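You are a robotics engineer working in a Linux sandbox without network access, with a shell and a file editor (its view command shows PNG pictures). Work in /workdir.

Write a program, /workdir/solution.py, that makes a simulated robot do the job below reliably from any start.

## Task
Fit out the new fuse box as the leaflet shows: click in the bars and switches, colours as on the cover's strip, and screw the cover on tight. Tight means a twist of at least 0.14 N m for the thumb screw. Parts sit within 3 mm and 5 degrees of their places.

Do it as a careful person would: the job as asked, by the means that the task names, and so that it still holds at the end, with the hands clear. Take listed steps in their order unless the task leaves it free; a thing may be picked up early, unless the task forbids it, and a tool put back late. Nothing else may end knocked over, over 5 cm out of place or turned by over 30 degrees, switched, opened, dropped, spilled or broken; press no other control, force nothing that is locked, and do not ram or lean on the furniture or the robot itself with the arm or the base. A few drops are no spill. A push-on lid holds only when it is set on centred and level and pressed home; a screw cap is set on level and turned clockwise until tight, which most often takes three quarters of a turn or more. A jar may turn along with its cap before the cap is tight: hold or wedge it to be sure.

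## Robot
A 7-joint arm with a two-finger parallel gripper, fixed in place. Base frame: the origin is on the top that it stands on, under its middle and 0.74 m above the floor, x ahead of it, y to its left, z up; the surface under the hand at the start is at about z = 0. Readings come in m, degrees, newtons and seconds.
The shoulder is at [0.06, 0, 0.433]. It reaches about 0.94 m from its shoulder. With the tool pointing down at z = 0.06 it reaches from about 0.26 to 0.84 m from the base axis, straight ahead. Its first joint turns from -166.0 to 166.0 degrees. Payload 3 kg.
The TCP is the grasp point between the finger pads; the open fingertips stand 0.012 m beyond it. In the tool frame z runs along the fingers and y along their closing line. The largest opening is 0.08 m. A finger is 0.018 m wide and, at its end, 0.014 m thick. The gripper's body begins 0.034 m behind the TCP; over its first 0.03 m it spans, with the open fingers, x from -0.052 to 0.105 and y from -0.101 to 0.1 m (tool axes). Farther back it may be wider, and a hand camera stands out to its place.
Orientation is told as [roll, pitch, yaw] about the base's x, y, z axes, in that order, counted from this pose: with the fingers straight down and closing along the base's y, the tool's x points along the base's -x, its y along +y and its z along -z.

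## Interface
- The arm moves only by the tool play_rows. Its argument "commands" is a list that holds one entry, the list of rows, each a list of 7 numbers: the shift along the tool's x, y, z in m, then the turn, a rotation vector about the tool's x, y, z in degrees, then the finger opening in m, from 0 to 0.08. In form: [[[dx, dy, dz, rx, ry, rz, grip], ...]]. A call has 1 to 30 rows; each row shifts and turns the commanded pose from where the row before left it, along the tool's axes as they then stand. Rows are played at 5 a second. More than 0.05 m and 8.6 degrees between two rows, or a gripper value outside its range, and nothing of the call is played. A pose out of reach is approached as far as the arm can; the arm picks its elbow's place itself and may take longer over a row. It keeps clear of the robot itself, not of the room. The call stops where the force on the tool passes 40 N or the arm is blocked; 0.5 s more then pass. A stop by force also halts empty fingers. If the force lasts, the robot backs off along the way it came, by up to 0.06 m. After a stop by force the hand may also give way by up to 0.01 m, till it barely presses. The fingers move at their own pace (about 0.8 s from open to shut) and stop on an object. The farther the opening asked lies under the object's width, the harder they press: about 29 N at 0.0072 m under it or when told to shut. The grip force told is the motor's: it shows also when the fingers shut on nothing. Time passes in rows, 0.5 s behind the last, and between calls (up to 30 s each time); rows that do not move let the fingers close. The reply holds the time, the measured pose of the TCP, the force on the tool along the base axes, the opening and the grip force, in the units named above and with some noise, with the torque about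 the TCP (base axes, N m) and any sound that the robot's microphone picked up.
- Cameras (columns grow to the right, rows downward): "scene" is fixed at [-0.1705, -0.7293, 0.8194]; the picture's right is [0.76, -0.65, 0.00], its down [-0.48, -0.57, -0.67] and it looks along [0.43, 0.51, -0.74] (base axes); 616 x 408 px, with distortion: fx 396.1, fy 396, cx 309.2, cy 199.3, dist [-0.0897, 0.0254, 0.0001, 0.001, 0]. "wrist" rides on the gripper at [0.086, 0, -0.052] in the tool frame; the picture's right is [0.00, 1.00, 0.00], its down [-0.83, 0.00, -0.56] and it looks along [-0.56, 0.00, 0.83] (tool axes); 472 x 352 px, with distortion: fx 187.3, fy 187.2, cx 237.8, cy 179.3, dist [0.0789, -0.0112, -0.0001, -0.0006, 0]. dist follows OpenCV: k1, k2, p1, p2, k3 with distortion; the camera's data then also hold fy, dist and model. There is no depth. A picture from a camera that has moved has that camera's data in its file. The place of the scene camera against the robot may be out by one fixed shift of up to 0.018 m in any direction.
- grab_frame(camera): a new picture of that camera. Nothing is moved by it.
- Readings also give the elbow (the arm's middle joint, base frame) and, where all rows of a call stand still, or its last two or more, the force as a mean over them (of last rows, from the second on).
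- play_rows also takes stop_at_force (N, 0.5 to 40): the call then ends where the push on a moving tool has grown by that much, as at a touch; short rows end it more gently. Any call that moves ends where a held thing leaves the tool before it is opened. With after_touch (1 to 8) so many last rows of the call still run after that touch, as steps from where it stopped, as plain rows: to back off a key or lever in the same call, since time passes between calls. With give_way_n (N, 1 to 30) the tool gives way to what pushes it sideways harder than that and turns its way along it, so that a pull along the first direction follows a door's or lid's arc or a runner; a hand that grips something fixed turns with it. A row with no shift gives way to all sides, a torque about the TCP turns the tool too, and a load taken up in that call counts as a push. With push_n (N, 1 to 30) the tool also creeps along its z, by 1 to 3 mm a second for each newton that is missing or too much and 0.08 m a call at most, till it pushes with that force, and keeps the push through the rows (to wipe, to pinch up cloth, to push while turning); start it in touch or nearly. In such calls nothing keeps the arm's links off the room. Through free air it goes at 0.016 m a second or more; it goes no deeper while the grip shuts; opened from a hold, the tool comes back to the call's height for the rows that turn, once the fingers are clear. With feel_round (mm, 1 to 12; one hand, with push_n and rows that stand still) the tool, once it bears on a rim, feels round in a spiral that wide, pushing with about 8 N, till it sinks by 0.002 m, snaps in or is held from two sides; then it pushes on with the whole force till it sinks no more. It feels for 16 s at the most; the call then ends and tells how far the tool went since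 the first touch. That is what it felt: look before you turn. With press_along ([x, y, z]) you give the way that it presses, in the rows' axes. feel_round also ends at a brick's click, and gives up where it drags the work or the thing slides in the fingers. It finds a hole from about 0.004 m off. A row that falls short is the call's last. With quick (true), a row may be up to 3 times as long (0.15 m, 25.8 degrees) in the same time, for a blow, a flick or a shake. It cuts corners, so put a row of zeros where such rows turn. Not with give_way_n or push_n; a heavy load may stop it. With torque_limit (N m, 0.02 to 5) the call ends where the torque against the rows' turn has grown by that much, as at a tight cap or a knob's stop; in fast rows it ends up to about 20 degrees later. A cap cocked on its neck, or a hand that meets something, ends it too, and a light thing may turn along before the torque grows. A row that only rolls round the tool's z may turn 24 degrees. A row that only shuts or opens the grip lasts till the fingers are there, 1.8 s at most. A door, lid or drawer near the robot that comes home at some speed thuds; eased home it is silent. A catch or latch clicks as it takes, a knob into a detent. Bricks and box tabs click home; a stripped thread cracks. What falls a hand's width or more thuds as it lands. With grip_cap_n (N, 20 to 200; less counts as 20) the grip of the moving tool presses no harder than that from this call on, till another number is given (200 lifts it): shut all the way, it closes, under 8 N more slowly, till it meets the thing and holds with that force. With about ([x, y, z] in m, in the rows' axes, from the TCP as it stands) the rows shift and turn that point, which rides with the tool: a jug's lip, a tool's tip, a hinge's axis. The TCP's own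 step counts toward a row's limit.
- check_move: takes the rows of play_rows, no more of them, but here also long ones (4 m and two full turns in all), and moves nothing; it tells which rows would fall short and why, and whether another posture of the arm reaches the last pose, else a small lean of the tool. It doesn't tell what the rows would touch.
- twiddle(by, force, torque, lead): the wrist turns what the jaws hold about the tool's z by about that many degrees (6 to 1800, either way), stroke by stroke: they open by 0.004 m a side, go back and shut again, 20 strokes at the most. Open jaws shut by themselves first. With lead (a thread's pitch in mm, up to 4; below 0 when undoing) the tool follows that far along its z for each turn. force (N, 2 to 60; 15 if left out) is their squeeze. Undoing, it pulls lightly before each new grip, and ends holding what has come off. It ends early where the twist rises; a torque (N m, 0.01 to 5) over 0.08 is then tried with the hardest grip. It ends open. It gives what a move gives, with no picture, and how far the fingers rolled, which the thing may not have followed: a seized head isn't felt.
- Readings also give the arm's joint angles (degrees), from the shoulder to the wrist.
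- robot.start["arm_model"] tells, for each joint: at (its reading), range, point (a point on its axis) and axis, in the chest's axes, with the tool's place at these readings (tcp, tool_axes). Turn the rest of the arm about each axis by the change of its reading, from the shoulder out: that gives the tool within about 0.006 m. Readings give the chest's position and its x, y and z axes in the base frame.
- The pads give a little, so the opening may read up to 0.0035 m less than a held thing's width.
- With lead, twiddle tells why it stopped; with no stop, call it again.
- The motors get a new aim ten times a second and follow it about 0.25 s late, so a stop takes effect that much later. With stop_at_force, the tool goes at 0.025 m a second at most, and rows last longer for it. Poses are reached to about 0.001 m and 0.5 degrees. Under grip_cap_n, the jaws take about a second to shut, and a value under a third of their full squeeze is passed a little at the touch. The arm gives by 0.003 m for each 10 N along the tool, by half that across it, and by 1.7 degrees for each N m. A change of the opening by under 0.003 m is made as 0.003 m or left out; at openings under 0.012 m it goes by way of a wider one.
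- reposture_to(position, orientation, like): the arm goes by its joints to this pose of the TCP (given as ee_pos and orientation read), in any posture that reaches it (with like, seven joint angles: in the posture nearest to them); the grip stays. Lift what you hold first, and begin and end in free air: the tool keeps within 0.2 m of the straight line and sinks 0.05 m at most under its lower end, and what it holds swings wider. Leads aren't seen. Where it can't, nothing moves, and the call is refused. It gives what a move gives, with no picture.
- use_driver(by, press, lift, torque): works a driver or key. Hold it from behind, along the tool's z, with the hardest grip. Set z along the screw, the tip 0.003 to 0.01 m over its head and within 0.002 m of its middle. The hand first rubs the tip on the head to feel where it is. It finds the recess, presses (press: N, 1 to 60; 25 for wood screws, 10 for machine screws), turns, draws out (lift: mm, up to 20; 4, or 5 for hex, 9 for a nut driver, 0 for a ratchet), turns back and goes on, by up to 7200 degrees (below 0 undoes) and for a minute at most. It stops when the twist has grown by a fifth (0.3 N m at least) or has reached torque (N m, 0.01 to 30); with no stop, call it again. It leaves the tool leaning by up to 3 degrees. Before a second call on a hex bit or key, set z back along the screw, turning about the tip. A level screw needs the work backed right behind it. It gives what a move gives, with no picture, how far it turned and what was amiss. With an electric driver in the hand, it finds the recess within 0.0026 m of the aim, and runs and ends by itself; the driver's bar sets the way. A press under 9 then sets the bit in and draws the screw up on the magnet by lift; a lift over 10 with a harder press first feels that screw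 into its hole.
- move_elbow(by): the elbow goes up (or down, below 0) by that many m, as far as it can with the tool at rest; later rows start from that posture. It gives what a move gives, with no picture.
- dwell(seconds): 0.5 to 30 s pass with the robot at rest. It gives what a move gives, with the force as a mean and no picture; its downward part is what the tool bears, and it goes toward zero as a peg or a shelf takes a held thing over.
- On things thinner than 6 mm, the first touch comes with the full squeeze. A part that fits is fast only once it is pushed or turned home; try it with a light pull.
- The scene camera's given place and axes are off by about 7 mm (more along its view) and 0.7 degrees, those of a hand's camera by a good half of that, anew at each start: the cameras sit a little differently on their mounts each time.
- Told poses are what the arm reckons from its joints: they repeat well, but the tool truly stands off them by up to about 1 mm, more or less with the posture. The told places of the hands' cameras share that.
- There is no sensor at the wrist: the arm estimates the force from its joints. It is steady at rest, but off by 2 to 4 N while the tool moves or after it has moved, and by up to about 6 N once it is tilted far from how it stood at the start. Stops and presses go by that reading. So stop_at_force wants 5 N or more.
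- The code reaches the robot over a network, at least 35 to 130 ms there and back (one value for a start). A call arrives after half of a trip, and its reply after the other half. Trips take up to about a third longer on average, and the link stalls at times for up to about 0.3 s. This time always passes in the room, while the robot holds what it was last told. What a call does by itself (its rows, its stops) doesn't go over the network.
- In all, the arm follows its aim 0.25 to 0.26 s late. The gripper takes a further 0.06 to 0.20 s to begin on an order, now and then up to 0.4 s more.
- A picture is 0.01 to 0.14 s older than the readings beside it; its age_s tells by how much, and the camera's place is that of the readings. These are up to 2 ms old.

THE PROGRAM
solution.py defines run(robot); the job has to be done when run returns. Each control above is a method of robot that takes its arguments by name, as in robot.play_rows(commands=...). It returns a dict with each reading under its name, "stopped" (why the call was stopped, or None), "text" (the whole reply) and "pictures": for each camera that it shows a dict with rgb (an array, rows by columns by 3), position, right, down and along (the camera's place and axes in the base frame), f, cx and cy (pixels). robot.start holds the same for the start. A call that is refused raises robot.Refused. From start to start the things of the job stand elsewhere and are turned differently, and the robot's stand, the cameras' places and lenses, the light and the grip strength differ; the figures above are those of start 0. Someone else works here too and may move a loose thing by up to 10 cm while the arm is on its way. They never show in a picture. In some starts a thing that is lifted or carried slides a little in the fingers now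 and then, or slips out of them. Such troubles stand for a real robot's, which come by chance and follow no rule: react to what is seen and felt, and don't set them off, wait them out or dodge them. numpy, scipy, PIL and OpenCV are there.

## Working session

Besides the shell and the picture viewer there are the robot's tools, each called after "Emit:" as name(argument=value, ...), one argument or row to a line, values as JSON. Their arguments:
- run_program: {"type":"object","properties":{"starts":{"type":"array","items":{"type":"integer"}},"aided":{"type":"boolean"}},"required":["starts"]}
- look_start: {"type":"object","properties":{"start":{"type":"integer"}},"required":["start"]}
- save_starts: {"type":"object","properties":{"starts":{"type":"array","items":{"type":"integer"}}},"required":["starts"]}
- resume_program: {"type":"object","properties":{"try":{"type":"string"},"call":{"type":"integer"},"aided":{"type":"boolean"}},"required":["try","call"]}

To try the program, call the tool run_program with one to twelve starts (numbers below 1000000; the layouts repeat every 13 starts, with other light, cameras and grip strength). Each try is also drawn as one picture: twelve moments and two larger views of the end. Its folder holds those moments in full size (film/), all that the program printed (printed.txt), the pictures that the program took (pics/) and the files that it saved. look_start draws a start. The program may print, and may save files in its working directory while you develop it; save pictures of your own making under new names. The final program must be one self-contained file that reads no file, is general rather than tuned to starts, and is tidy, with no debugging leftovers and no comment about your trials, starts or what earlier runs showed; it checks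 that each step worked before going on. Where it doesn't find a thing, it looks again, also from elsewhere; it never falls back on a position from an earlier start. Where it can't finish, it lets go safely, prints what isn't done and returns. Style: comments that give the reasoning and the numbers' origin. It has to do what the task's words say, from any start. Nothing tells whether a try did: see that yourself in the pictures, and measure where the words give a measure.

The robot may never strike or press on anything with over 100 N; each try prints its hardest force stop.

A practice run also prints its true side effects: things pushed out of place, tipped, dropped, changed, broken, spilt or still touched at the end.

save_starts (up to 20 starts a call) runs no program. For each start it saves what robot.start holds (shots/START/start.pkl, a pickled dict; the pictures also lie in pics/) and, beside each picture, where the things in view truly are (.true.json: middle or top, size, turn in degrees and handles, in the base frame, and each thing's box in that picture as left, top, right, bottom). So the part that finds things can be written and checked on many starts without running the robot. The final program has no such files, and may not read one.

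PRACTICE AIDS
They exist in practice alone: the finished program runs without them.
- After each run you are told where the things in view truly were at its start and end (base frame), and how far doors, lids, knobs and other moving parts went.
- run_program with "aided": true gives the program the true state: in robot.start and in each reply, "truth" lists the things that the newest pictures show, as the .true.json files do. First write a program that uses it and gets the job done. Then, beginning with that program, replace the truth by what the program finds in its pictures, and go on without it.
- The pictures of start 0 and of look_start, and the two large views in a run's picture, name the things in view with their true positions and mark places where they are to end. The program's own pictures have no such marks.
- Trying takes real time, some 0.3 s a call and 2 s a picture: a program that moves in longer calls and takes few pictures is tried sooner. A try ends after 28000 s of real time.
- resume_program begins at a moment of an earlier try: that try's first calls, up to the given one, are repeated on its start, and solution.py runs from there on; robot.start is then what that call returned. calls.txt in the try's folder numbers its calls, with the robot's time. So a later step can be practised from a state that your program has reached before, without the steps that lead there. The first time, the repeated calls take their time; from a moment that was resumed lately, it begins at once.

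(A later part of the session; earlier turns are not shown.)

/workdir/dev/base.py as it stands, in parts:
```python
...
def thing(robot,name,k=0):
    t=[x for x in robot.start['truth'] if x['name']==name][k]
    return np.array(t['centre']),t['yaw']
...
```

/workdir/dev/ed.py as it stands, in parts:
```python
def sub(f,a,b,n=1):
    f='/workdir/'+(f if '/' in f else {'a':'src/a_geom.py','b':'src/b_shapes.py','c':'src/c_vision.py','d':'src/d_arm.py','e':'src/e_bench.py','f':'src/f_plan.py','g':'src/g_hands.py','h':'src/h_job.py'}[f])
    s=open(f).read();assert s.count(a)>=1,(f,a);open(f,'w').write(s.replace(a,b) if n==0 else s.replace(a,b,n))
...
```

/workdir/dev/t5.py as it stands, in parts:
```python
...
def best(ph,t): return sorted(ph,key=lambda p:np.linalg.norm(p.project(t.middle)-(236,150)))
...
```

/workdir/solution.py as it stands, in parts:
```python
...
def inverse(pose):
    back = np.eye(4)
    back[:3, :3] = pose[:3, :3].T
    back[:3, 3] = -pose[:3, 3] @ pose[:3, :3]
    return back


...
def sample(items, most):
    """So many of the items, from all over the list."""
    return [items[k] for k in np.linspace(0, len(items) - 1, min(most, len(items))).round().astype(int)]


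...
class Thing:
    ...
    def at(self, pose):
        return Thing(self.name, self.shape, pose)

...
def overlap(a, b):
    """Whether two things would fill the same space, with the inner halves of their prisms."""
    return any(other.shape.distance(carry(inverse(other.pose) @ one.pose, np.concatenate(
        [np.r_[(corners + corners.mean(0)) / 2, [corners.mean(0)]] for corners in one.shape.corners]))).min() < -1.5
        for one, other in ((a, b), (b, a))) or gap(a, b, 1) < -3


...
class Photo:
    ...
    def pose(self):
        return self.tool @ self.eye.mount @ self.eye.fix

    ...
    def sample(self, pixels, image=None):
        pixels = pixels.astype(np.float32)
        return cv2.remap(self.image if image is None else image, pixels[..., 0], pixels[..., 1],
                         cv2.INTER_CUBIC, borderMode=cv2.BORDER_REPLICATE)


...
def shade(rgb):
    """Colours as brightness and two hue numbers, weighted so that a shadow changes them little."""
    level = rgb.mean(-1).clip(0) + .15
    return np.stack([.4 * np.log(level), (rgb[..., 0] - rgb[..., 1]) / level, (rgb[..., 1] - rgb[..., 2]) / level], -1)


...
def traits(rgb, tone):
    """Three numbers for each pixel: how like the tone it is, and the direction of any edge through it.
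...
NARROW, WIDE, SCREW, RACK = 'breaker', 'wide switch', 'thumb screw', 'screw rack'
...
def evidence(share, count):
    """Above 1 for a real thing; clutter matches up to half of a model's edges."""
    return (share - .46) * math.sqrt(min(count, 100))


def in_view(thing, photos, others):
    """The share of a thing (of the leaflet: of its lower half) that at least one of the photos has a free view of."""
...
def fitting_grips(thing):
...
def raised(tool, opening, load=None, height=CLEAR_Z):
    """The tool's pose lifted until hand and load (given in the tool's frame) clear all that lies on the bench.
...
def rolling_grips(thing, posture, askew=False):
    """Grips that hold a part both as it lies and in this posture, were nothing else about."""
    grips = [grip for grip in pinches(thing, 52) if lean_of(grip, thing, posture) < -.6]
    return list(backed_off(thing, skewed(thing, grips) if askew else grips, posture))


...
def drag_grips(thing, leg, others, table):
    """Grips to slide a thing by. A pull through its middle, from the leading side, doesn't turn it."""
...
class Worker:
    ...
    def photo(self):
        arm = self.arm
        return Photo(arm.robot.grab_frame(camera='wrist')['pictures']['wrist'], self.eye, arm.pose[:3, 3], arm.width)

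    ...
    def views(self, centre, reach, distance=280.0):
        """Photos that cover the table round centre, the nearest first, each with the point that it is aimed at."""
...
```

```bash
cd /workdir; sed -n 1,420p solution.py
```

```text
"""Fit out the fuse box as its leaflet shows: three bars, ten switches, the cover and two thumb screws.

Seeing. Each part of the kit has a small solid model. The wrist camera's pictures are searched for these models,
whose edges are then fitted to the pictures' edges. The same fit corrects the camera's place on the hand.
The order of the switches is read from the strip on the cover.

Moving. Grips and ways are checked against the models of the parts, the hand and the robot's stand. Where the
box or a part lies too near the base for the hand, it is first slid or carried to a better place.

Checking. A part is looked at just before it is gripped, and again in the fingers over the box. It has to click,
or to sink to its height, before the next one is begun. A part that has been moved or has slipped is searched
for, stood up if need be, and fitted anew.

Lengths are in mm and angles in degrees; only the class Arm speaks the robot's own units.
"""
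import collections
import contextlib
import functools
import itertools
import math

import cv2
import numpy as np
from scipy.optimize import linear_sum_assignment
from scipy.spatial.transform import Rotation


# ------------------------------------------------------------------ poses (4 x 4, mm)

def shift(x=0.0, y=0.0, z=0.0):
    pose = np.eye(4)
    pose[:3, 3] = x, y, z
    return pose


def turn(x=0.0, y=0.0, z=0.0):
    """The turn by a rotation vector in degrees."""
    pose = np.eye(4)
    pose[:3, :3] = cv2.Rodrigues(np.radians([x, y, z]).astype(float))[0]
    return pose


def upright(x, y, yaw, z=0.0):
    return shift(x, y, z) @ turn(z=yaw)


def inverse(pose):
    back = np.eye(4)
    back[:3, :3] = pose[:3, :3].T
    back[:3, 3] = -pose[:3, 3] @ pose[:3, :3]
    return back


def carry(pose, points):
    return np.asarray(points, float) @ pose[:3, :3].T + pose[:3, 3]


def twist(pose):
    """A pose as six numbers: its shift, then its rotation vector in degrees."""
    return np.r_[pose[:3, 3], Rotation.from_matrix(pose[:3, :3]).as_rotvec(degrees=True)]


def untwist(six):
    return shift(*six[:3]) @ turn(*six[3:])


def apart(a, b):
    """Distance (mm) and angle (degrees) between two poses."""
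    six = twist(inverse(a) @ b)
    return np.linalg.norm(six[:3]), np.linalg.norm(six[3:])


def blend(a, b, share):
    return a @ untwist(twist(inverse(a) @ b) * share)


def yaw_of(pose):
    return math.degrees(math.atan2(pose[1, 0], pose[0, 0]))


def wrap(angle, middle=0.0):
    return (angle - middle + 180) % 360 - 180 + middle


def sample(items, most):
    """So many of the items, from all over the list."""
    return [items[k] for k in np.linspace(0, len(items) - 1, min(most, len(items))).round().astype(int)]


def unit(vectors):
    return vectors / np.maximum(np.linalg.norm(vectors, axis=-1, keepdims=True), 1e-9)


# ------------------------------------------------------------------ shapes

# Rough colours (red, green, blue as shares of white). They only say which way
# the colour changes across an edge.
TONES = dict(white=(1, 1, 1), dark=(.22, .21, .21), steel=(.85, .86, .88), grey=(.36, .35, .36),
             wood=(.85, .68, .47), board=(.55, .4, .24), brass=(.68, .52, .2), copper=(.5, .3, .2),
             table=(.54, .42, .33), paint=(.5, .42, .58), red=(.95, .35, .33), purple=(.62, .45, .8),
             blue=(.33, .48, .78), green=(.33, .6, .33), yellow=(.98, .85, .35), orange=(.98, .65, .38),
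             black=(.3, .3, .3))


def block(x0, x1, y0, y1, z0, z1, tone):
    x0, x1, y0, y1 = *sorted((x0, x1)), *sorted((y0, y1))
    return np.array([(x0, y0), (x1, y0), (x1, y1), (x0, y1)], float), z0, z1, tone


def rod(x, y, radius, z0, z1, tone, sides=12):
    angles = np.arange(sides) * 2 * math.pi / sides
    radius *= 2 / (1 + math.cos(math.pi / sides))
    return np.c_[x + radius * np.cos(angles), y + radius * np.sin(angles)], z0, z1, tone


def label(x0, x1, y0, y1, z, tone):
    return block(x0, x1, y0, y1, z - .1, z + .1, tone)


class Shape:
    """A union of upright convex prisms, kept as bounding planes and as points along the edges.

    The first prism's tone is the one that the shape is known by."""

    def __init__(self, prisms, step=2.0):
        self.prisms, self.tone, self.step = prisms, prisms[0][3], step
        planes, self.first, self.corners, tones, edges = [], [], [], [], []
        for outline, z0, z1, tone in prisms:
            self.first.append(len(planes))
            self.corners.append(np.array([(*corner, z) for corner in outline for z in (z0, z1)]))
            planes += [(0, 0, 1, z1), (0, 0, -1, -z0)]
            for a, b in zip(outline, np.roll(outline, -1, 0)):
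                normal = unit(np.array([b[1] - a[1], a[0] - b[0]]))
                planes.append((*normal, 0, normal @ a))
                edges.append(((*a, z1), (*b, z1)))
                if z1 - z0 > 1:
                    edges += [((*a, z0), (*b, z0)), ((*a, z0), (*a, z1))]
            tones += [TONES[tone]] * (len(outline) + 2)
        planes = np.array(planes, np.float32)
        self.normals, self.offsets, self.tones = planes[:, :3], planes[:, 3], np.array(tones)
        self.owner = np.searchsorted(self.first, np.arange(len(planes)), 'right') - 1
        points, tangents, ranks = [], [], []
        for a, b in np.array(edges, float):
            count = max(1, round(np.linalg.norm(b - a) / step))
            points.append(a + np.outer((np.arange(count) + .5) / count, b - a))
            tangents.append(np.tile(unit(b - a), (count, 1)))
            ranks.append(np.arange(count) - count // 2)
        self.points, self.tangents, self.ranks = map(np.concatenate, (points, tangents, ranks))
        self.low, self.high = self.points.min(0), self.points.max(0)
        self.middle = (self.low + self.high) / 2
        self.radius = np.linalg.norm(self.high - self.middle)
        self.vertices = np.concatenate(self.corners)

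    def joined(self, other, pose):
        """This shape with another standing upright in it."""
        return Shape(self.prisms + [(outline @ pose[:2, :2].T + pose[:2, 3], z0 + pose[2, 3], z1 + pose[2, 3], tone)
                                    for outline, z0, z1, tone in other.prisms])

    def near(self, points, margin):
        return ((points > self.low - margin) & (points < self.high + margin)).all(1)

    def distance(self, points):
        """How far each point lies outside (negative inside); a little short at corners."""
        heights = points.astype(np.float32) @ self.normals.T - self.offsets
        return np.maximum.reduceat(heights, self.first, 1).min(1)

    def trace(self, origin, rays):
        """Where rays from one point first meet the shape: distance (inf for none) and plane."""
        slope = rays.astype(np.float32) @ self.normals.T
        slope[abs(slope) < 1e-7] = 1e-7
        at = (self.offsets - self.normals @ origin.astype(np.float32)) / slope
        entries = np.where(slope < 0, at, -np.inf)
        enter = np.maximum.reduceat(entries, self.first, 1)
        leave = np.minimum.reduceat(np.where(slope > 0, at, np.inf), self.first, 1)
        enter[(enter >= leave) | (enter <= 0)] = np.inf
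        prism = enter.argmin(1)
        plane = np.where(self.owner == prism[:, None], entries, -np.inf).argmax(1)
        return enter.min(1), plane


class Thing:
    """A shape at a pose in the base frame."""

    def __init__(self, name, shape, pose):
        self.name, self.shape, self.pose = name, shape, pose
        self.lost = self.fresh = self.doubtful = False
        # The colours seen on it, and the tool's poses at which it could not be taken.
        self.colours, self.snags = [], []

    def at(self, pose):
        return Thing(self.name, self.shape, pose)

    @property
    def middle(self):
        return carry(self.pose, self.shape.middle)

    @property
    def bounds(self):
        vertices = carry(self.pose, self.shape.vertices)
        return vertices.min(0), vertices.max(0)


def gap(a, b, enough=30.0):
    """Clearance between two things, counted up to enough.

    Convex bodies overlap only if an edge of one enters the other."""
    (low_a, high_a), (low_b, high_b) = a.bounds, b.bounds
    if max((low_a - high_b).max(), (low_b - high_a).max()) > enough:
        return enough
    least = enough
    for one, other in ((a, b), (b, a)):
        points = carry(inverse(other.pose) @ one.pose, one.shape.points)
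        points = points[other.shape.near(points, enough)]
        if len(points):
            least = min(least, float(other.shape.distance(points).min()))
    return least


def overlap(a, b):
    """Whether two things would fill the same space, with the inner halves of their prisms."""
    return any(other.shape.distance(carry(inverse(other.pose) @ one.pose, np.concatenate(
        [np.r_[(corners + corners.mean(0)) / 2, [corners.mean(0)]] for corners in one.shape.corners]))).min() < -1.5
        for one, other in ((a, b), (b, a))) or gap(a, b, 1) < -3


def room(things, others, enough=30.0):
    return min((gap(thing, other, enough) for thing in things for other in others), default=enough)


def lowest(things):
    return min(thing.bounds[0][2] for thing in things)


# The kit's sizes in mm, measured in pictures of it. Every part has its origin under its middle.
# In the box and the cover x runs along the rail and +y is the side of the earth and neutral bars.
MODULE = 18
FLOOR, CLIP_TOP, RIM, POST_TOP, POST_X = 17.5, 22.5, 45.0, 76.0, 133.0
ON_RAIL = 30.5
BAR_SEATS = {'neutral bar': (60, 60, 40, 'blue'), 'earth bar': (-60, 60, 40, 'green'),
             'busbar': (-18, -34, 81, 'orange')}


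def box_shape():
    parts = [block(-147.3, 147.3, -82.3, 82.3, 13, FLOOR, 'white'), block(-167.1, 167.1, -99.5, 99.5, 0, 13, 'board'),
             block(-108.7, 108.7, -17.6, 17.6, 34.4, 35.2, 'steel'), block(-108.7, 108.7, -12, 12, FLOOR, 34.4, 'steel')]
    for side in (-1, 1):
        parts += [block(-150, 150, side * 82.3, side * 84.9, 13, RIM, 'white'),
                  block(side * 147.3, side * 150, -82.3, 82.3, 13, RIM, 'white'),
                  block(side * 108.7, side * 115.6, -19.7, 19.7, 29, 48.8, 'steel'),
                  rod(side * POST_X, 0, 8, FLOOR, 62, 'white'), rod(side * POST_X, 0, 7.8, 62, POST_TOP, 'brass'),
                  rod(side * POST_X, 0, 2.5, POST_TOP - .1, POST_TOP + .1, 'dark', 8)]
    for x, y, half, tone in BAR_SEATS.values():
        length, width = (25, 5) if half < 50 else (30, 4.5)
        parts.append(label(x - length, x + length, y - width, y + width, FLOOR, tone))
        for end in (-1, 1):
            inner, outer = x + end * (half + .6), x + end * (half + 3.2)
            parts.append(block(inner, outer, y - 9.2, y + 9.2, FLOOR, CLIP_TOP, 'white'))
            parts += [block(inner - end * 7, inner, y + side * 6.6, y + side * 9.2, FLOOR, CLIP_TOP, 'white') for side in (-1, 1)]
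    return Shape(parts)


@functools.cache
def breaker_shape(modules, tone='paint'):
    half = modules * MODULE / 2 - .15
    parts = [block(-half, half, -26, 41, 5.7, 44, 'white'), block(-half, half, -41, -26, 11.3, 44, 'white'),
             block(-half, half, -26, -18, 0, 5.7, 'white'), block(-half, half, 18, 41, 0, 5.7, 'white'),
             block(-half, half, -22.5, 22.5, 44, 62, 'white'),
             label(1.2 - half, half - 1.2, 1.5, 20.9, 62, tone), label(2.4 - half, half - 2.4, -17.9, -2.2, 62, 'dark'),
             block(3 - half, half - 3, -17, -10.2, 62, 69.5, tone)]
    for x in (np.arange(modules) - (modules - 1) / 2) * MODULE:
        parts += [rod(x, y, 3.7, 43.9, 44.1, 'grey', 8) for y in (-32, 32)]
    return Shape(parts)


def bar_shape(tone):
    return Shape([block(-40, 40, -6, 6, 0, 20, tone), block(-37, 37, -4, 4, 20, 29, 'brass')])


def busbar_shape():
    pins = [block(k * MODULE - 2, k * MODULE + 2, -.6, .6, 11, 23, 'copper') for k in range(-4, 5)]
    return Shape([block(-81, 81, -6, 6, 0, 11, 'grey')] + pins)


COVER_TOP, HANDLE_Y, STRIP_Y = 33.3, -46.0, 33.2


def cover_shape():
    under = COVER_TOP - 2
    parts = [block(-50, 50, HANDLE_Y - 5, HANDLE_Y + 5, COVER_TOP, 49, 'white'),
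             label(-107.3, 107.3, STRIP_Y - 3.9, STRIP_Y + 3.9, COVER_TOP, 'paint'),
             label(-45, 45, 62.5, 73.7, COVER_TOP, 'yellow')]
    for side in (-1, 1):
        parts += [block(-150, 150, side * 23.4, side * 85, under, COVER_TOP, 'white'),
                  block(side * 109, side * 150, -23.4, 23.4, under, COVER_TOP, 'white'),
                  block(-150, 150, side * 82.5, side * 85, 0, under, 'white'),
                  block(side * 147.5, side * 150, -82.5, 82.5, 0, under, 'white'),
                  rod(side * POST_X, 0, 3.3, COVER_TOP - .1, COVER_TOP + .1, 'dark', 8)]
    return Shape(parts)


def rack_shape():
    return Shape([block(-45, 45, -22, 22, 0, 22, 'wood')])


def leaflet_shape():
    return Shape([block(-210, 210, 3, 305, -3, 0, 'white')])


def screw_shape():
    return Shape([rod(0, 0, 10.7, 19, 29, 'dark', 16), rod(0, 0, 2.5, 0, 19, 'steel', 8)])


@functools.cache
def finger_shape(opening, extra=0.0):
    """Both fingers in the tool frame: pads 18 x 14 up to 12 beyond the TCP, thicker behind them, then their slide."""
    parts = [block(-22, 22, -101, 101, -45, -34, 'dark')]
    for side in (-1, 1):
        for z0, z1, thick in ((-8, 12 + extra, 14), (-15, -8, 20), (-34, -15, 27)):
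            parts.append(block(-9 - extra, 9 + extra, side * (opening / 2 - extra), side * (opening / 2 + thick + extra),
                               z0, z1, 'dark'))
    return Shape(parts)


# The hand's body, the block on its back, its camera and its neck, as the scene camera shows them.
PALM = Shape([block(-22, 22, -101, 101, -60, -34, 'white'), block(-32, 32, -101, 101, -155, -60, 'white'),
              block(-53, 0, -17, 17, -86, -48, 'dark'), block(0, 114, -16, 16, -100, -51, 'dark'),
              rod(0, 0, 60, -330, -110, 'white', 8)], 4)
# The housing of the joint before the last, along its axis; the forearm meets it at either end.
WRIST = Shape([rod(0, 0, 60, -130, 130, 'white', 8)], 10)
# The room's wall, counted from the foot of the leaflet, which stands some 200 before it and up to 8 degrees askew.
WALL = Shape([(np.array([(0, 190), (side * 900, 64), (side * 900, 600), (0, 600)], float)[::side], 0, 900, 'copper')
              for side in (-1, 1)], 100)

# The plate that the arm stands on overhangs the table; behind it stands a mast.
STAND = Thing('stand', Shape([block(-210, 140, -130, 230, 70, 100, 'dark'), rod(0, 0, 110, 0, 70, 'steel'),
                              rod(60, 0, 75, 100, 400, 'white'), rod(-170, 180, 30, 100, 900, 'dark')]), np.eye(4))


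# ------------------------------------------------------------------ pictures

class Eye:
    """What all wrist pictures share: the camera's told mount and the correction found for it."""

    def __init__(self, mount):
        self.mount, self.fix, self.calibrated = mount, np.eye(4), False


def camera_pose(picture):
    pose = shift(*np.array(picture['position']) * 1000)
    pose[:3, :3] = Rotation.from_matrix(np.array([picture[k] for k in ('right', 'down', 'along')]).T).as_matrix()
    return pose


class Photo:
    """A wrist picture, scaled so that white is about 1 in each colour."""

    def __init__(self, picture, eye, tcp, opening):
        # The camera's told place strays from the tool's by up to 1 mm with the posture. Moves count from
        # the tool's, so that is used, with the camera's axes, which are told more finely.
        self.eye, self.tool = eye, camera_pose(picture) @ inverse(eye.mount)
        self.tool[:3, 3] = tcp
        self.focal = np.array([picture['f'], picture.get('fy', picture['f'])])
        self.centre = np.array([picture['cx'], picture['cy']])
        self.lens = np.array(picture.get('dist', np.zeros(5)))[:4]
        # Drawn a little too large, the fingers also cover the blur round their outline.
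        self.fingers = Thing('fingers', finger_shape(round(opening), 1.2), self.tool)
        rgb = np.asarray(picture['rgb'], np.float32)
        self.size = np.array(rgb.shape[1::-1])
        # The fingers and the kit are white, so the brightest unclipped pixels give the light's colour.
        pixels = cv2.blur(rgb, (3, 3))[::2, ::2].reshape(-1, 3)
        darkest = np.where(pixels.max(1) < 250, pixels.min(1), 0)
        self.image = rgb / np.median(pixels[darkest >= np.percentile(darkest, 96)], 0).clip(1)

    @property
    def pose(self):
        return self.tool @ self.eye.mount @ self.eye.fix

    def project(self, points):
        local = carry(inverse(self.pose), points)
        x, y = (local[..., k] / np.maximum(local[..., 2], 1e-3) for k in (0, 1))
        r2 = np.minimum(x * x + y * y, 4)
        k1, k2, p1, p2 = self.lens
        radial = 1 + k1 * r2 + k2 * r2 * r2
        return self.centre + self.focal * np.stack([x * radial + 2 * p1 * x * y + p2 * (r2 + 2 * x * x),
                                                    y * radial + 2 * p2 * x * y + p1 * (r2 + 2 * y * y)], -1)

    def inside(self, pixels, border=3):
        return ((pixels > border) & (pixels < self.size - 1 - border)).all(-1)

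    def free_of(self, things):
        """A mask of the pixels that neither the fingers nor these things cover."""
        mask = np.ones(self.image.shape[:2], np.float32)
        for thing in (self.fingers, *things):
            for corners in thing.shape.corners:
                points = carry(thing.pose, corners)
                ahead = carry(inverse(self.pose), points)[:, 2] > 5
                if ahead.sum() > 2:
                    pixels = self.project(points[ahead]).clip(-3000, 3000)
                    cv2.fillConvexPoly(mask, cv2.convexHull(np.round(pixels).astype(np.int32)), 0)
        return mask

    def sample(self, pixels, image=None):
        pixels = pixels.astype(np.float32)
        return cv2.remap(self.image if image is None else image, pixels[..., 0], pixels[..., 1],
                         cv2.INTER_CUBIC, borderMode=cv2.BORDER_REPLICATE)


def hue(rgb):
    """Colours with their brightness taken out."""
    level = rgb.mean(-1, keepdims=True).clip(0)
    return (rgb - level) / (level + .12)


def render(origin, rays, things):
    """Distance, expected colour, surface normal and index of the thing (-1: the table) along each ray."""
    depth = origin[2] / np.maximum(-rays[:, 2], 1e-3) + 5
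    colour, normal = np.tile(TONES['table'], (len(rays), 1)), np.tile((0., 0., 1.), (len(rays), 1))
    which = np.full(len(rays), -1)
    for index, thing in enumerate(things):
        offset = thing.middle - origin
```

```bash
cd /workdir; for n in 604 635 638 923 972 1146 1255 1349 1436 1667 1932; do echo "--- $n"; sed -n "$((n-1)),$((n+1))p" solution.py; done; cat dev/ed.py; cat dev/mk.py
```

```text
--- 604
    rgb = np.float32(rgb)
    across, down = (cv2.Sobel(shade(cv2.GaussianBlur(rgb, (0, 0), .6)) * np.float32((1.6, 1, 1)), -1, *order, scale=1 / 8) for order in ((1, 0), (0, 1)))
    xx, yy, xy = ((a * b).sum(-1) for a, b in ((across, across), (down, down), (across, down)))
--- 635
            if free.mean() * steepness > .08:
                views.append((free.mean() * steepness ** 2, origin, free, free[..., None] * traits(photo.sample(pixels, image), self.tone)))
        views = sorted(views, key=lambda view: -view[0])[:3]
--- 638
        # A tile without the tone, or without edges, holds nothing.
        if not any(((seen[..., 0] > .2) & (np.hypot(seen[..., 1], seen[..., 2]) > .3))[half // 2:-half // 2, half // 2:-half // 2].sum() > 15
                   for *_, seen in views):
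--- 923
            (share,), (count,) = fit([thing], photos, others, radii=(coarse, .7 * coarse, 4, 3, 2, 2), calibrate=not eye.calibrated)
            if evidence(share, count) > 1 and not any(overlap(thing, other) for other in others) and in_view(thing, photos, others) > .6:
                colours = colours_of(thing, model.shape.tone, photos, others)
--- 972
        middle = shift(*best.middle)
        jolts = [best.at(middle @ untwist(six) @ inverse(middle) @ best.pose) for step in (8, -8) for six in np.diag([1, 1, 1, 2, 2, 2]) * step]
        before, (strength, best) = strength, max((strength, best), *map(attempt, jolts), key=lambda pair: pair[0])
--- 1146
    + [(x, 0, 23, Y, 1.2) for x in range(-54, 55, MODULE)],
    SCREW: [(0, 0, z, turn(z=yaw), width) for z, width in ((24, 21.4), (6, 5), (-3, 5)) for yaw in range(0, 180, 30)] + [(0, 0, 14.5, Z, 29)],
    'cover': [(x, HANDLE_Y, 43, Y, 10) for x in (0, -35, 35)] + [(x, 54.2, 28, Y, 61.6) for x in (0, -70, 70)]
--- 1255
    """The grips by which a part that lies like this can be fitted, each with its leeway at the seat."""
    rated = [(4 * seat_leeway(thing, grip, seat, tall), grip) for grip in fitting_grips(thing) if thing.pose[2, 2] > .96 or thing.name == SCREW]
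    return [pair for pair in rated if pair[0] > 3]
--- 1349
    else:
        steps = [] if rolling_grips(now, *goals) else [rest for rest in rests if rolling_grips(now, rest) and rolling_grips(rest, *goals)]
    aims = [(goal, fits(goal)) for goal in goals] + [(step, rolls(step, goals)) for step in steps] + [(step, bool) for step in steps]
--- 1436
        starts = [thing, sweep(thing, legs)[3]]
        if all(next(drag_grips(start, leg, [o for o in fixed + loose if o not in met], table), None) for start, leg in zip(starts, legs)):
            yield legs, sorted(met, key=lambda other: -other.shape.radius)
--- 1667
        sides = ((old, photo) for spin in (90, 170) if (photo := self.look_at(old, spin, distance)))
        for point, photo in itertools.chain(self.views(old, 0, distance), sides, self.views(old, 650, distance), self.views(old, 300, .7 * distance)):
            pose = None
--- 1932
        grips, thing = max(options, key=lambda pair: (pair[0][0][0] if pair[0] else 0) - gap(pair[1], bench.box, 900) / 100)
        if self.grasp(thing, (grip for _, grip in grips), lambda grip: [raised(thing.pose @ grip.pose, grip.width, thing.at(inverse(grip.pose)))],
                      lambda: suits(thing)):
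def sub(f,a,b,n=1):
    f='/workdir/'+(f if '/' in f else {'a':'src/a_geom.py','b':'src/b_shapes.py','c':'src/c_vision.py','d':'src/d_arm.py','e':'src/e_bench.py','f':'src/f_plan.py','g':'src/g_hands.py','h':'src/h_job.py'}[f])
    s=open(f).read();assert s.count(a)>=1,(f,a);open(f,'w').write(s.replace(a,b) if n==0 else s.replace(a,b,n))
def between(f,a,b,new):
    f='/workdir/'+(f if '/' in f else {'a':'src/a_geom.py','b':'src/b_shapes.py','c':'src/c_vision.py','d':'src/d_arm.py','e':'src/e_bench.py','f':'src/f_plan.py','g':'src/g_hands.py','h':'src/h_job.py'}[f])
    s=open(f).read();i=s.index(a);j=s.index(b,i) if b else len(s);open(f,'w').write(s[:i]+new+s[j:])
"""mk.py [final] | [stop=N] [state=runs/X/sNN.pkl] [extra=file]"""
import sys,glob,pickle,os
os.chdir('/workdir')
o=dict(a.split('=') for a in sys.argv[1:] if '=' in a)
s=''.join(open(f).read() for f in sorted(glob.glob('src/[0a-z]_*.py')))
if 'final' not in sys.argv:
    if 'extra' in o: s+='\n'+open(o['extra']).read()
    st=None;k=0
    if 'state' in o:
        d=pickle.load(open(o['state'],'rb'))
        if 'pic' in d:
            d=d['state'];f=[f for f in sorted(glob.glob(os.path.dirname(o['state'])+'/s[0-9]*.pkl')) if pickle.load(open(f,'rb'))['call']<=d['call']][-1];e=pickle.load(open(f,'rb'));d['table']=e['table'];o['state']=f
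            d['things']=[(*t[:3],min((u for u in e['things'] if u[0]==t[0]),key=lambda u:abs(u[2]-t[2]).sum())[3],t[4]) for t in d['things']]
        st=pickle.dumps(d);k=int(o['state'][-6:-4]);print('resume at call',d['call'],'step',k)
    s+=f'\nSTOP_AFTER={o.get("stop",99)}\nSKIP_TO={k}\nSTATE={st!r}\n'+open('dev/hook.py').read()
if 'drop' in o:
    s+=f"\nDROP_P={o['drop']};DROP_SEED={o.get('seed',0)};DROP_EARLY={o.get('early',.45)};DROP_LATE={o.get('late',20)};DROP_KINDS={o.get('kinds','bar,busbar,switch,breaker,screw').split(',')};SKIP_STEPS={o.get('skip','tighten').split(',')}\n"+open('dev/drops.py').read()
open('solution.py','w').write(s);compile(s,'solution.py','exec')
```

```bash
cd /workdir; cat > dev/e_.py <<'EOF'
from ed import *
sub('c',"""    across, down = (cv2.Sobel(shade(cv2.GaussianBlur(rgb, (0, 0), .6)) * np.float32((1.6, 1, 1)), -1, *order, scale=1 / 8) for order in ((1, 0), (0, 1)))
""","""    smooth = shade(cv2.GaussianBlur(rgb, (0, 0), .6)) * np.float32((1.6, 1, 1))
    across, down = (cv2.Sobel(smooth, -1, *order, scale=1 / 8) for order in ((1, 0), (0, 1)))
""")
sub('c',"""                views.append((free.mean() * steepness ** 2, origin, free, free[..., None] * traits(photo.sample(pixels, image), self.tone)))
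""","""                seen = free[..., None] * traits(photo.sample(pixels, image), self.tone)
                views.append((free.mean() * steepness ** 2, origin, free, seen))
""")
sub('c',"""        if not any(((seen[..., 0] > .2) & (np.hypot(seen[..., 1], seen[..., 2]) > .3))[half // 2:-half // 2, half // 2:-half // 2].sum() > 15
                   for *_, seen in views):
""","""        inner = [seen[half // 2:-half // 2, half // 2:-half // 2] for *_, seen in views]
        if not any(((seen[..., 0] > .2) & (np.hypot(seen[..., 1], seen[..., 2]) > .3)).sum() > 15 for seen in inner):
""")
sub('e',""", radii=(coarse, .7 * coarse, 4, 3, 2, 2), calibrate=not eye.calibrated)
            if evidence(share, count) > 1 and not any(overlap(thing, other) for other in others) and in_view(thing, photos, others) > .6:
""",""", radii=(coarse, .7 * coarse, 4, 3, 2, 2),
                                     calibrate=not eye.calibrated)
            if (evidence(share, count) > 1 and not any(overlap(thing, other) for other in others)
                    and in_view(thing, photos, others) > .6):
""")
sub('e',"""@ best.pose) for step in (8, -8) for six""","""@ best.pose)
                 for step in (8, -8) for six""")
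sub('f',"""for yaw in range(0, 180, 30)] + [(0, 0, 14.5, Z, 29)],""","""for yaw in range(0, 180, 30)]
    + [(0, 0, 14.5, Z, 29)],""")
sub('f',"""for grip in fitting_grips(thing) if thing.pose[2, 2] > .96 or thing.name == SCREW]""","""for grip in fitting_grips(thing)
             if thing.pose[2, 2] > .96 or thing.name == SCREW]""")
sub('f',"""[] if rolling_grips(now, *goals) else [rest for rest in rests if rolling_grips(now, rest) and rolling_grips(rest, *goals)]""","""[] if rolling_grips(now, *goals) else [rest for rest in rests
                                                       if rolling_grips(now, rest) and rolling_grips(rest, *goals)]""")
sub('f',"""        if all(next(drag_grips(start, leg, [o for o in fixed + loose if o not in met], table), None) for start, leg in zip(starts, legs)):
""","""        staying = [other for other in fixed + loose if other not in met]
        if all(next(drag_grips(start, leg, staying, table), None) for start, leg in zip(starts, legs)):
""")
sub('g',"""        for point, photo in itertools.chain(self.views(old, 0, distance), sides, self.views(old, 650, distance), self.views(old, 300, .7 * distance)):
""","""        for point, photo in itertools.chain(self.views(old, 0, distance), sides, self.views(old, 650, distance),
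                                            self.views(old, 300, .7 * distance)):
""")
sub('h',"""(grip for _, grip in grips), lambda grip: [raised(thing.pose @ grip.pose, grip.width, thing.at(inverse(grip.pose)))],
""","""(grip for _, grip in grips),
                      lambda grip: [raised(thing.pose @ grip.pose, grip.width, thing.at(inverse(grip.pose)))],
""")
EOF
(cd dev; python e_.py); python dev/mk.py final; awk 'length>130{print FILENAME":"FNR": "length}' solution.py | wc -l;  awk 'length>135' solution.py; sed -n 420,860p solution.py
```

```text
11
        offset = thing.middle - origin
        close = np.nonzero(offset @ offset - np.maximum(rays @ offset, 0) ** 2 < thing.shape.radius ** 2 + 1)[0]
        if len(close):
            reach, plane = thing.shape.trace(carry(inverse(thing.pose), origin), rays[close] @ thing.pose[:3, :3])
            nearer = reach < depth[close]
            hit, plane = close[nearer], plane[nearer]
            depth[hit], which[hit] = reach[nearer], index
            normal[hit] = thing.shape.normals[plane] @ thing.pose[:3, :3].T
            # The light comes from above: sides show about 70 % as bright as tops.
            colour[hit] = thing.shape.tones[plane] * (.7 + .3 * normal[hit, 2:].clip(0))
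    return depth, colour, normal, which


class Outline:
    """The edge points of a thing that a photo should show, and how the colour changes across each."""

    def __init__(self, photo, thing, others, spacing=3.0):
        self.photo, self.thing = photo, thing
        shape, origin = thing.shape, photo.pose[:3, 3]
        points, tangents = carry(thing.pose, shape.points), shape.tangents @ thing.pose[:3, :3].T
        pixels = photo.project(points)
        stretch = np.linalg.norm(photo.project(points + tangents) - pixels, axis=1)
        stride = np.maximum(1, np.round(spacing / shape.step / np.maximum(stretch, .05)))
        keep = np.nonzero(photo.inside(pixels, 5) & (shape.ranks % stride == 0) & (stretch > .1))[0]
        points, tangents = points[keep], tangents[keep]
        reach = np.linalg.norm(points - origin, axis=1)
        rays = unit(points - origin)
        # One ray to the edge itself and one most of a pixel to either side of it.
        across = unit(np.cross(rays, tangents))
        aside = across * .7 / photo.focal[0]
        depth, colour, normal, which = (part.reshape(3, len(keep), *part.shape[1:]) for part in render(
            origin, unit(np.concatenate([rays, rays - aside, rays + aside])), [thing, photo.fingers, *others]))
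        change = colour[2] - colour[1]
        plain = (abs(change).max(1) < .05) & ((normal[1] * normal[2]).sum(1) > .8) & (abs(depth[1] - depth[2]) < 4 + reach / 80)
        blocked = (depth[0] < reach - .8) | ((which != 0) & (depth < reach)).any(0) | (which == 1).any(0)
        good = ~plain & ~blocked & (which[1:] == 0).any(0)
        self.points, self.tangents = shape.points[keep[good]], shape.tangents[keep[good]]
        # A shadow keeps the hue but can outweigh a small step in brightness.
        step = np.log(colour[2].mean(1) / colour[1].mean(1))[:, None]
        self.across, self.change = across[good], (hue(colour[2]) - hue(colour[1]) + .3 * (step - step.clip(-.35, .35)))[good]
        # Between like colours only shading marks an edge, and it may go either way.
        tones = colour / (.7 + .3 * normal[..., 2:].clip(0))
        self.strong = (np.linalg.norm([tones[2] - tones[1], change], axis=2).min(0) > .27 * tones[1:].mean((0, 2)) + .05)[good]

    def match(self, radius):
        """Look for each edge within radius pixels along its normal."""
        photo, pose = self.photo, self.thing.pose
        points = carry(pose, self.points)
        pixels = photo.project(points)
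        along = unit(photo.project(points + self.tangents @ pose[:3, :3].T) - pixels)
        self.normals = along[:, ::-1] * (1, -1)
        self.normals *= np.sign(((photo.project(points + self.across) - pixels) * self.normals).sum(1))[:, None]
        steps = np.arange(-radius - 2.5, radius + 2.51, .5)
        line = pixels[:, None] + steps[:, None] * self.normals[:, None]
        profile = sum(photo.sample(line + k * along[:, None]) for k in (-1, 0, 1)) / 3
        # The lens blurs light, not pixel values; squaring undoes the gamma that would shift each edge.
        level = profile.mean((1, 2), keepdims=True)
        light, hues = (profile ** 2).mean(2, keepdims=True) / (2 * level * (level + .3) + .01), hue(profile)
        # The camera blurs hue more than brightness, so hue is compared over three pixels, brightness over one.
        fine = light[:, 4:-2] - light[:, 2:-4]
        slope = fine + .5 * (hues[:, 6:] - hues[:, :-6])
        wanted = (slope * unit(self.change)[:, None]).sum(2)
        slope = np.where(self.strong[:, None], wanted + np.minimum(wanted, abs(fine[..., 0])), np.linalg.norm(slope, axis=2))
        before, peak, after, steps = slope[:, :-2], slope[:, 1:-1], slope[:, 2:], steps[4:-4]
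        merit = np.where((peak >= before) & (peak > after), peak * np.exp(-.5 * (steps / (.6 * radius)) ** 2), -1)
        best = np.arange(len(points)), merit.argmax(1)
        before, peak, after = before[best], peak[best], after[best]
        self.offsets = steps[best[1]] + .25 * (before - after) / np.minimum(before - 2 * peak + after, -1e-6)
        self.found = (merit[best] > 0) & (peak > .03)
        self.weights = self.found * np.where(self.strong, 1, .4) * np.clip(peak / .15, 0, 1)
        self.targets = pixels + self.offsets[:, None] * self.normals

    def equations(self):
        """Misses in pixels and their rates of change with the thing's and the camera's six motions."""
        photo, pose = self.photo, self.thing.pose
        points = carry(pose, self.points)
        pixels = photo.project(points)
        pull = np.stack([((photo.project(points + step) - pixels) * self.normals).sum(1) * 10
                         for step in np.eye(3) / 10], 1)
        rates = [np.c_[push, np.radians(np.cross(local, push))] for push, local in (
            (pull @ pose[:3, :3], self.points), (-pull @ photo.pose[:3, :3], carry(inverse(photo.pose), points)))]
        return ((pixels - self.targets) * self.normals).sum(1), *rates


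# How far each of a thing's six motions (mm and degrees, in the base frame) is expected to be off.
ON_TABLE = (30, 30, .02, .02, .02, 15)


def fit(things, photos, others=(), slack=ON_TABLE, radii=(5, 3, 2, 2), calibrate=False, frame=np.eye(4)):
    """Move the things (and, to calibrate, the camera on its mount) until their edges lie on those in the photos.

    slack counts along the axes of frame. Returns for each thing the share of its clear edges
    that was found within a pixel, and their number."""
    eye, count = photos[0].eye, len(things)
    homes = [thing.pose for thing in things]
    stiffness = np.r_[np.tile(1 / np.array(slack, float) ** 2, count), np.array([8., 8, 8, 1, 1, 1]) ** -2 if calibrate else [1e9] * 6]
    axes = [np.kron(np.eye(2), home[:3, :3].T @ frame[:3, :3]) for home in homes]
    start, state = eye.fix, np.zeros(6 * count + 6)
    for index, radius in enumerate(radii):
        if index in (0, len(radii) // 2):
            outlines = [(k, Outline(photo, thing, [t for t in (*things, *others) if t is not thing]))
                        for k, thing in enumerate(things) for photo in photos
                        if photo.inside(photo.project(carry(thing.pose, thing.shape.points[::20]))).any()]
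            outlines = [(k, outline) for k, outline in outlines if len(outline.points)]
        for _, outline in outlines:
            outline.match(radius)
        for _ in range(3):
            matrix, vector = np.diag(stiffness), stiffness * state
            for k, outline in outlines:
                miss, own, camera = outline.equations()
                rates = np.c_[own @ axes[k], camera]
                # Neighbouring points err alike, so each counts as good to about a pixel only.
                weights = outline.weights / (1 + (miss / max(.4, radius / 4)) ** 2)
                slots = np.r_[6 * k:6 * k + 6, 6 * count:6 * count + 6]
                matrix[np.ix_(slots, slots)] += rates.T @ (rates * weights[:, None])
                vector[slots] += rates.T @ (miss * weights)
            state -= np.linalg.solve(matrix, vector)
            for k, thing in enumerate(things):
                thing.pose = homes[k] @ untwist(axes[k] @ state[6 * k:6 * k + 6])
            if calibrate:
                eye.fix = start @ untwist(state[-6:])
    hits, totals = np.zeros(count), np.zeros(count)
    for k, outline in outlines:
        outline.match(2)
        hits[k] += (outline.strong & outline.found & (abs(outline.offsets) < 1)).sum()
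        totals[k] += outline.strong.sum()
    return hits / np.maximum(totals, 1), totals


def shade(rgb):
    """Colours as brightness and two hue numbers, weighted so that a shadow changes them little."""
    level = rgb.mean(-1).clip(0) + .15
    return np.stack([.4 * np.log(level), (rgb[..., 0] - rgb[..., 1]) / level, (rgb[..., 1] - rgb[..., 2]) / level], -1)


def affinity(rgb, tone):
    """1 for the tone, 0 for the table's colour and for others as far from it."""
    wanted = shade(np.array(TONES[tone]) * .9)
    return (1.2 - np.linalg.norm(shade(rgb) - wanted, axis=-1)
            / np.linalg.norm(shade(np.array(TONES['table']) * .9) - wanted)).clip(0, 1)


def colours_of(thing, tone, photos, others):
    """The colours that each photo shows where the thing should have this tone."""
    steps = np.arange(-thing.shape.radius, thing.shape.radius, max(1.5, thing.shape.radius / 30))
    found = []
    for photo in photos:
        origin = photo.pose[:3, 3]
        right = unit(np.cross(thing.middle - origin, photo.pose[:3, 1]))
        points = thing.middle + steps[:, None, None] * unit(np.cross(thing.middle - origin, right)) + steps[:, None] * right
        pixels = photo.project(points)
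        inside = photo.inside(pixels)
        if inside.any():
            _, colour, _, which = render(origin, unit(points[inside] - origin), [thing, photo.fingers, *others])
            chosen = (which == 0) & (abs(unit(colour) - unit(np.array(TONES[tone]))).max(1) < 1e-4)
            if chosen.sum() > 8:
                found.append(photo.sample(pixels)[inside][chosen])
    return found


def hue_cost(samples, tone):
    """How badly the colours seen fit a tone. Glare adds white, so the most colourful view counts."""
    def tint(rgb):
        return np.stack([rgb[..., 0] - rgb[..., 1], rgb[..., 1] - rgb[..., 2]], -1) / (rgb.mean(-1, keepdims=True) + .2)
    if not samples:
        return .5
    seen = max((tint(colours).mean(0) for colours in samples), key=np.linalg.norm)
    strength = min(np.linalg.norm(seen) / .25, 1)
    if tone == 'black':
        return strength
    return (1 - strength) * .7 + min(strength * np.linalg.norm(unit(seen) - unit(tint(np.array(TONES[tone])))), 1.2)


def square_grid(centre, count, cell, z):
    steps = np.arange(-count, count + 1) * cell
    x, y = np.meshgrid(centre[0] + steps, centre[1] + steps)
    return np.stack([x, y, np.full_like(x, z)], -1)


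def traits(rgb, tone):
    """Three numbers for each pixel: how like the tone it is, and the direction of any edge through it.

    Directions are doubled, so an edge reads the same whichever side the shadow darkens."""
    rgb = np.float32(rgb)
    smooth = shade(cv2.GaussianBlur(rgb, (0, 0), .6)) * np.float32((1.6, 1, 1))
    across, down = (cv2.Sobel(smooth, -1, *order, scale=1 / 8) for order in ((1, 0), (0, 1)))
    xx, yy, xy = ((a * b).sum(-1) for a, b in ((across, across), (down, down), (across, down)))
    strength = xx + yy + .05 ** 2
    return cv2.GaussianBlur(np.float32(np.stack([.6 * affinity(rgb, tone), (xx - yy) / strength, 2 * xy / strength], -1)), (0, 0), 1)


class Finder:
    """Looks for a model at every turn about z: photos are laid flat at its height and correlated with it as drawn."""

    def __init__(self, model, photos, others):
        self.model, self.tone = model, model.shape.tone
        # Standing upright, the kit's parts look nearly the same after half a turn.
        self.yaws = range(0, 180 if model.pose[2, 2] > .99 else 360, 10)
        points = carry(model.pose, model.shape.points)
        self.level = min(.75 * points[:, 2].max(), 52) if points[:, 2].max() < 150 else 0
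        self.extent = np.linalg.norm(points[points[:, 2] < 100, :2], axis=1).max() + 20
        self.cell = float(np.clip(self.extent / 22, 3, 9))
        self.layers = [(photo, photo.free_of(others), cv2.GaussianBlur(photo.image, (0, 0), self.cell / 6))
                       for photo in photos]

    def peaks(self, centre, reach):
        """Scores and poses of the best matches within reach of centre."""
        half, span = math.ceil(self.extent / self.cell) + 2, math.ceil(reach / self.cell)
        grid, patch = (square_grid(centre, count, self.cell, self.level) for count in (half + span, half))
        views = []
        for photo, mask, image in self.layers:
            pixels = photo.project(grid)
            free = cv2.erode(np.float32(photo.sample(pixels, mask) * photo.inside(pixels) > .5), np.ones((3, 3)))
            origin = photo.pose[:3, 3]
            steepness = -unit(grid[half + span, half + span] - origin)[2]
            if free.mean() * steepness > .08:
                seen = free[..., None] * traits(photo.sample(pixels, image), self.tone)
                views.append((free.mean() * steepness ** 2, origin, free, seen))
        views = sorted(views, key=lambda view: -view[0])[:3]
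        # A tile without the tone, or without edges, holds nothing.
        inner = [seen[half // 2:-half // 2, half // 2:-half // 2] for *_, seen in views]
        if not any(((seen[..., 0] > .2) & (np.hypot(seen[..., 1], seen[..., 2]) > .3)).sum() > 15 for seen in inner):
            return []

        def slide(image, kernel):
            return cv2.matchTemplate(image, kernel, cv2.TM_CCORR)

        best, best_yaw = np.zeros((2, 2 * span + 1, 2 * span + 1))
        for yaw in self.yaws:
            thing = self.model.at(upright(*centre[:2], yaw) @ self.model.pose)
            joint = seen_spread = drawn_spread = whole = 0
            for _, origin, free, seen in views:
                _, colour, _, which = render(origin, unit(patch - origin).reshape(-1, 3), [thing])
                drawn = traits(colour.reshape(patch.shape) * .9, self.tone)
                # Only a band along the model's edges counts; its plain faces may bear print.
                rim = np.minimum(*(cv2.dilate(np.float32(part), np.ones((5, 5))) for part in (
                    (which == 0).reshape(patch.shape[:2]), np.hypot(drawn[..., 1], drawn[..., 2]) > .1)))
                drawn[..., 0] -= (drawn[..., 0] * rim).sum() / max(rim.sum(), 1)
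                drawn *= rim[..., None]
                count, power = slide(free, rim) + 1e-3, (drawn * drawn).sum(-1)
                total = slide(seen[..., 0].copy(), rim)
                joint += slide(seen, drawn) - total * slide(free, drawn[..., 0].copy()) / count
                seen_spread += slide((seen * seen).sum(-1), rim) - total * total / count + .02 * count
                drawn_spread += slide(free, power)
                whole = max(whole, power.sum())
            # The added share of one whole view keeps a glimpse of a corner from scoring high.
            score = joint / np.sqrt(seen_spread.clip(1e-3) * (drawn_spread.clip(0) + .3 * whole + 1e-3))
            best_yaw[score > best] = yaw
            best = np.maximum(best, score)
        rows, columns = np.nonzero((best == cv2.dilate(best, np.ones((5, 5)))) & (best > .25))
        return [(best[r, c], upright(*grid[r + half, c + half, :2], best_yaw[r, c]) @ self.model.pose)
                for r, c in zip(rows, columns)]

    def search(self, centre, reach):
        """The same over a wide area, tile by tile, since the view of a thing changes with its place."""
        tile = min(reach, 1.4 * self.extent)
        steps = np.arange(-round(reach / tile / 2 - .01), round(reach / tile / 2 - .01) + 1) * 2 * tile
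        found = [peak for x in steps for y in steps if math.hypot(x, y) < reach + tile
                 for peak in self.peaks((centre[0] + x, centre[1] + y), tile)]
        return sorted(found, key=lambda peak: -peak[0])


# ------------------------------------------------------------------ the arm

FINGERS_DOWN = turn(y=180)
SHOULDER = np.array([60.0, 0.0, 433.0])
# From the shoulder to the wrist at the two ends of the elbow's range.
FOLDED, STRETCHED = 212.0, 710.0


class Trouble(Exception):
    """A step did not work as planned."""


class Stuck(Exception):
    """Trying again would not help."""


def tool_pose(x, y, z, yaw, lean=0.0):
    """Fingers down, turned by yaw; a lean above 0 swings the camera's side of the hand up."""
    return upright(x, y, yaw, z) @ turn(y=lean) @ FINGERS_DOWN


def to_polar(pose):
    """A tool pose as seen from the first joint: azimuth, radius, height, tilt (2 numbers), spin.

    The spin is about the last joint's angle, negated, which runs from -119 to 209 degrees."""
    x, y, z = pose[:3, 3] - SHOULDER * (1, 1, 0)
    azimuth = math.degrees(math.atan2(y, x))
    local = turn(z=-azimuth) @ pose @ FINGERS_DOWN
    axis = np.cross((0, 0, 1), local[:3, 2])
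    tilt = unit(axis) * math.degrees(math.atan2(np.linalg.norm(axis), local[2, 2]))
    return np.array([azimuth, math.hypot(x, y), z, tilt[0], tilt[1], wrap(yaw_of(turn(*-tilt) @ local), 45)])


def from_polar(polar):
    azimuth, radius, z, tilt_x, tilt_y, spin = polar
    return (shift(*SHOULDER[:2]) @ turn(z=azimuth) @ shift(radius, 0, z) @ turn(tilt_x, tilt_y)
            @ turn(z=spin) @ FINGERS_DOWN)


def elbow_and_wrist(pose):
    """With the elbow on top: the distance from the shoulder to the wrist, and the wrist's bend in degrees.

    In the arm's model the wrist's centre lies 207 behind the TCP and 88 to the shoulder's side, the
    elbow is 327 from the shoulder and 393 from the wrist, and the forearm's axis is 12 degrees off that line."""
    wrist = carry(pose, (0, 0, -206.8)) - SHOULDER
    along = wrist @ pose[:3, 2]
    aside = math.sqrt(max(wrist @ wrist - along ** 2, 0)) - 88.3
    span = math.hypot(along, aside)
    cosine = (392.8 ** 2 + span ** 2 - 326.6 ** 2) / (2 * 392.8 * span)
    return span, math.degrees(math.atan2(aside, along) - math.acos(max(-1, min(cosine, 1)))) - 12.1


def reach_left(pose):
    """How far inside the joints' ranges a tool pose lies (about mm; below 0: outside).

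    The mast stands at an azimuth of 142 degrees, and the arm has to stay 12 short of it."""
    span, bend = elbow_and_wrist(pose)
    azimuth, *_, spin = to_polar(pose)
    return min(span - FOLDED, 2 * (STRETCHED - span), 3 * (bend + 33), 2 * (spin + 112), 2 * (202 - spin), 4 * (130 - azimuth))


def ease(pose):
    """The same for a pose to work in. A sideways tilt rolls the forearm, the more the straighter the wrist is."""
    return min(reach_left(pose), 5 * (28 + .7 * max(elbow_and_wrist(pose)[1], 0) - abs(to_polar(pose)[3])))


def off_mast(pose):
    """The pose swung round the first joint to where the arm passes the mast at any height, with the elbow on top."""
    azimuth, *rest = to_polar(pose)
    return from_polar([min(azimuth, 112), *rest])


def straight(start, goal, step=45.0):
    distance, angle = apart(start, goal)
    count = max(1, math.ceil(distance / step), math.ceil(angle / 8))
    return [blend(start, goal, k / count) for k in range(1, count + 1)]


def arc(start, goal):
    """Poses from start to goal round the first joint, within the limits of a row (50 mm, 8.6 degrees)."""
    a, b = to_polar(start), to_polar(goal)
    for count in itertools.count(max(1, math.ceil(apart(start, goal)[1] / 8.3))):
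        poses = [from_polar(a + (b - a) * k / count) for k in range(1, count)] + [goal]
        if (np.max([apart(p, q) for p, q in zip([start] + poses, poses)], 0) < (47, 8.3)).all():
            return poses


class Arm:
    """The robot's controls in terms of absolute tool poses in mm."""

    def __init__(self, robot):
        self.robot = robot
        self.read(robot.start)
        self.aim, self.grip = self.pose, self.width

    def read(self, reply):
        self.reply = reply
        self.pose = shift(*np.array(reply['ee_pos']) * 1000)
        self.pose[:3, :3] = Rotation.from_euler('xyz', reply['orientation'], degrees=True).as_matrix()
        self.pose = self.pose @ FINGERS_DOWN
        self.width = min(max(reply['width'] * 1000, 0.0), 80.0)
        self.heard = str(reply.get('heard') or '')

    def rows(self, poses, start):
        steps = [twist(inverse(a) @ b) for a, b in zip([start] + poses, poses)]
        return [[*(float(v) for v in np.round(step[:3] / 1000, 6)),
                 *(float(v) for v in np.where(abs(step[3:]) > 1e-4, step[3:], 0)), self.grip / 1000] for step in steps]

    def play(self, poses, **options):
        """Go through the poses; tells whether the last one was reached."""
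        heard = ''
        for first in range(0, len(poses), 30):
            part = poses[first:first + 30]
            self.read(self.robot.play_rows(commands=[self.rows(part, self.aim)], **options))
            self.heard = heard = heard + self.heard
            distance, angle = apart(part[-1], self.pose)
            # Half a degree of doubt about the tool's axes adds up to 1 % of the way.
            if self.reply['stopped'] or distance > 4 + apart(self.aim, part[-1])[0] / 100 or angle > 3:
                self.aim = self.pose
                return False
            # Rows count from the commanded pose, on which the arm lands with up to 1 mm of scatter,
            # so a reading corrects the reckoned aim only in part.
            self.aim = blend(part[-1], self.pose, .25 if distance < 1.5 else .7)
        return True

    def can(self, poses):
        picked = poses[::-math.ceil(len(poses) / 30)][::-1]
        return 'fall short' not in self.robot.check_move(commands=[self.rows(picked, self.aim)])['text']

    def go(self, goal, step=45.0, **options):
        return self.play(straight(self.aim, goal, step), **options)

    def settle(self, goal):
        """The arm lands some 0.3 mm off, differently each time; go again until it is nearer than that."""
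        for _ in range(4):
            if np.linalg.norm((self.pose - goal)[:2, 3]) < .3:
                break
            self.go(goal)

    def press(self, force, rows=8, slide=np.zeros(3), **options):
        """Creep straight down until the tool pushes with this force, and keep that up through a slide."""
        down = [float(v) for v in -self.aim[2, :3].round(4)]
        self.play([shift(*slide * k / rows) @ self.aim for k in range(1, rows + 1)], push_n=force, press_along=down, **options)
        self.aim = self.pose

    @property
    def twisted(self):
        """How far the upper arm and the forearm are rolled; with the elbow on top, neither is."""
        return max(abs(self.reply['joint angles'][k]) for k in (2, 4))

    def untwist(self, tolerated=15):
        """Put the elbow back on top. Rows let the arm roll, and a rolled wrist flips over when it straightens.

        In steps of 40 degrees the tool strays by no more than 15 mm."""
        azimuth, *_, spin = to_polar(self.aim)
        angles = Rotation.from_matrix((self.aim @ FINGERS_DOWN)[:3, :3]).as_euler('xyz', degrees=True)
        before = math.inf if self.twisted > tolerated else 0
        while 15 < self.twisted < before - 10:
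            before, like = self.twisted, np.array(self.reply['joint angles'])
            like[::2] += ((azimuth, 0, 0, -spin) - like[::2]) * min(1, 40 / before)
            with contextlib.suppress(self.robot.Refused):
                self.read(self.robot.reposture_to(position=(self.aim[:3, 3] / 1000).tolist(), orientation=angles.tolist(),
                                                  like=like.tolist()))

    def spin(self, angle, strokes):
        """Turn a knob clockwise: shut, roll, open and roll back, so many times."""
        def rows(opening, roll):
            return [[0, 0, 0, 0, 0, step, opening / 1000] for step in (0, *[roll / 3] * 3, 0)]
        self.read(self.robot.play_rows(commands=[(rows(12, angle) + rows(self.grip, -angle)) * strokes]))
        self.aim = self.pose

    def twiddle(self, **options):
        self.read(self.robot.twiddle(**options))
        self.aim, self.grip = self.pose, self.width

    def open(self, opening):
        self.grip = float(opening)
        return self.play([self.aim])
```

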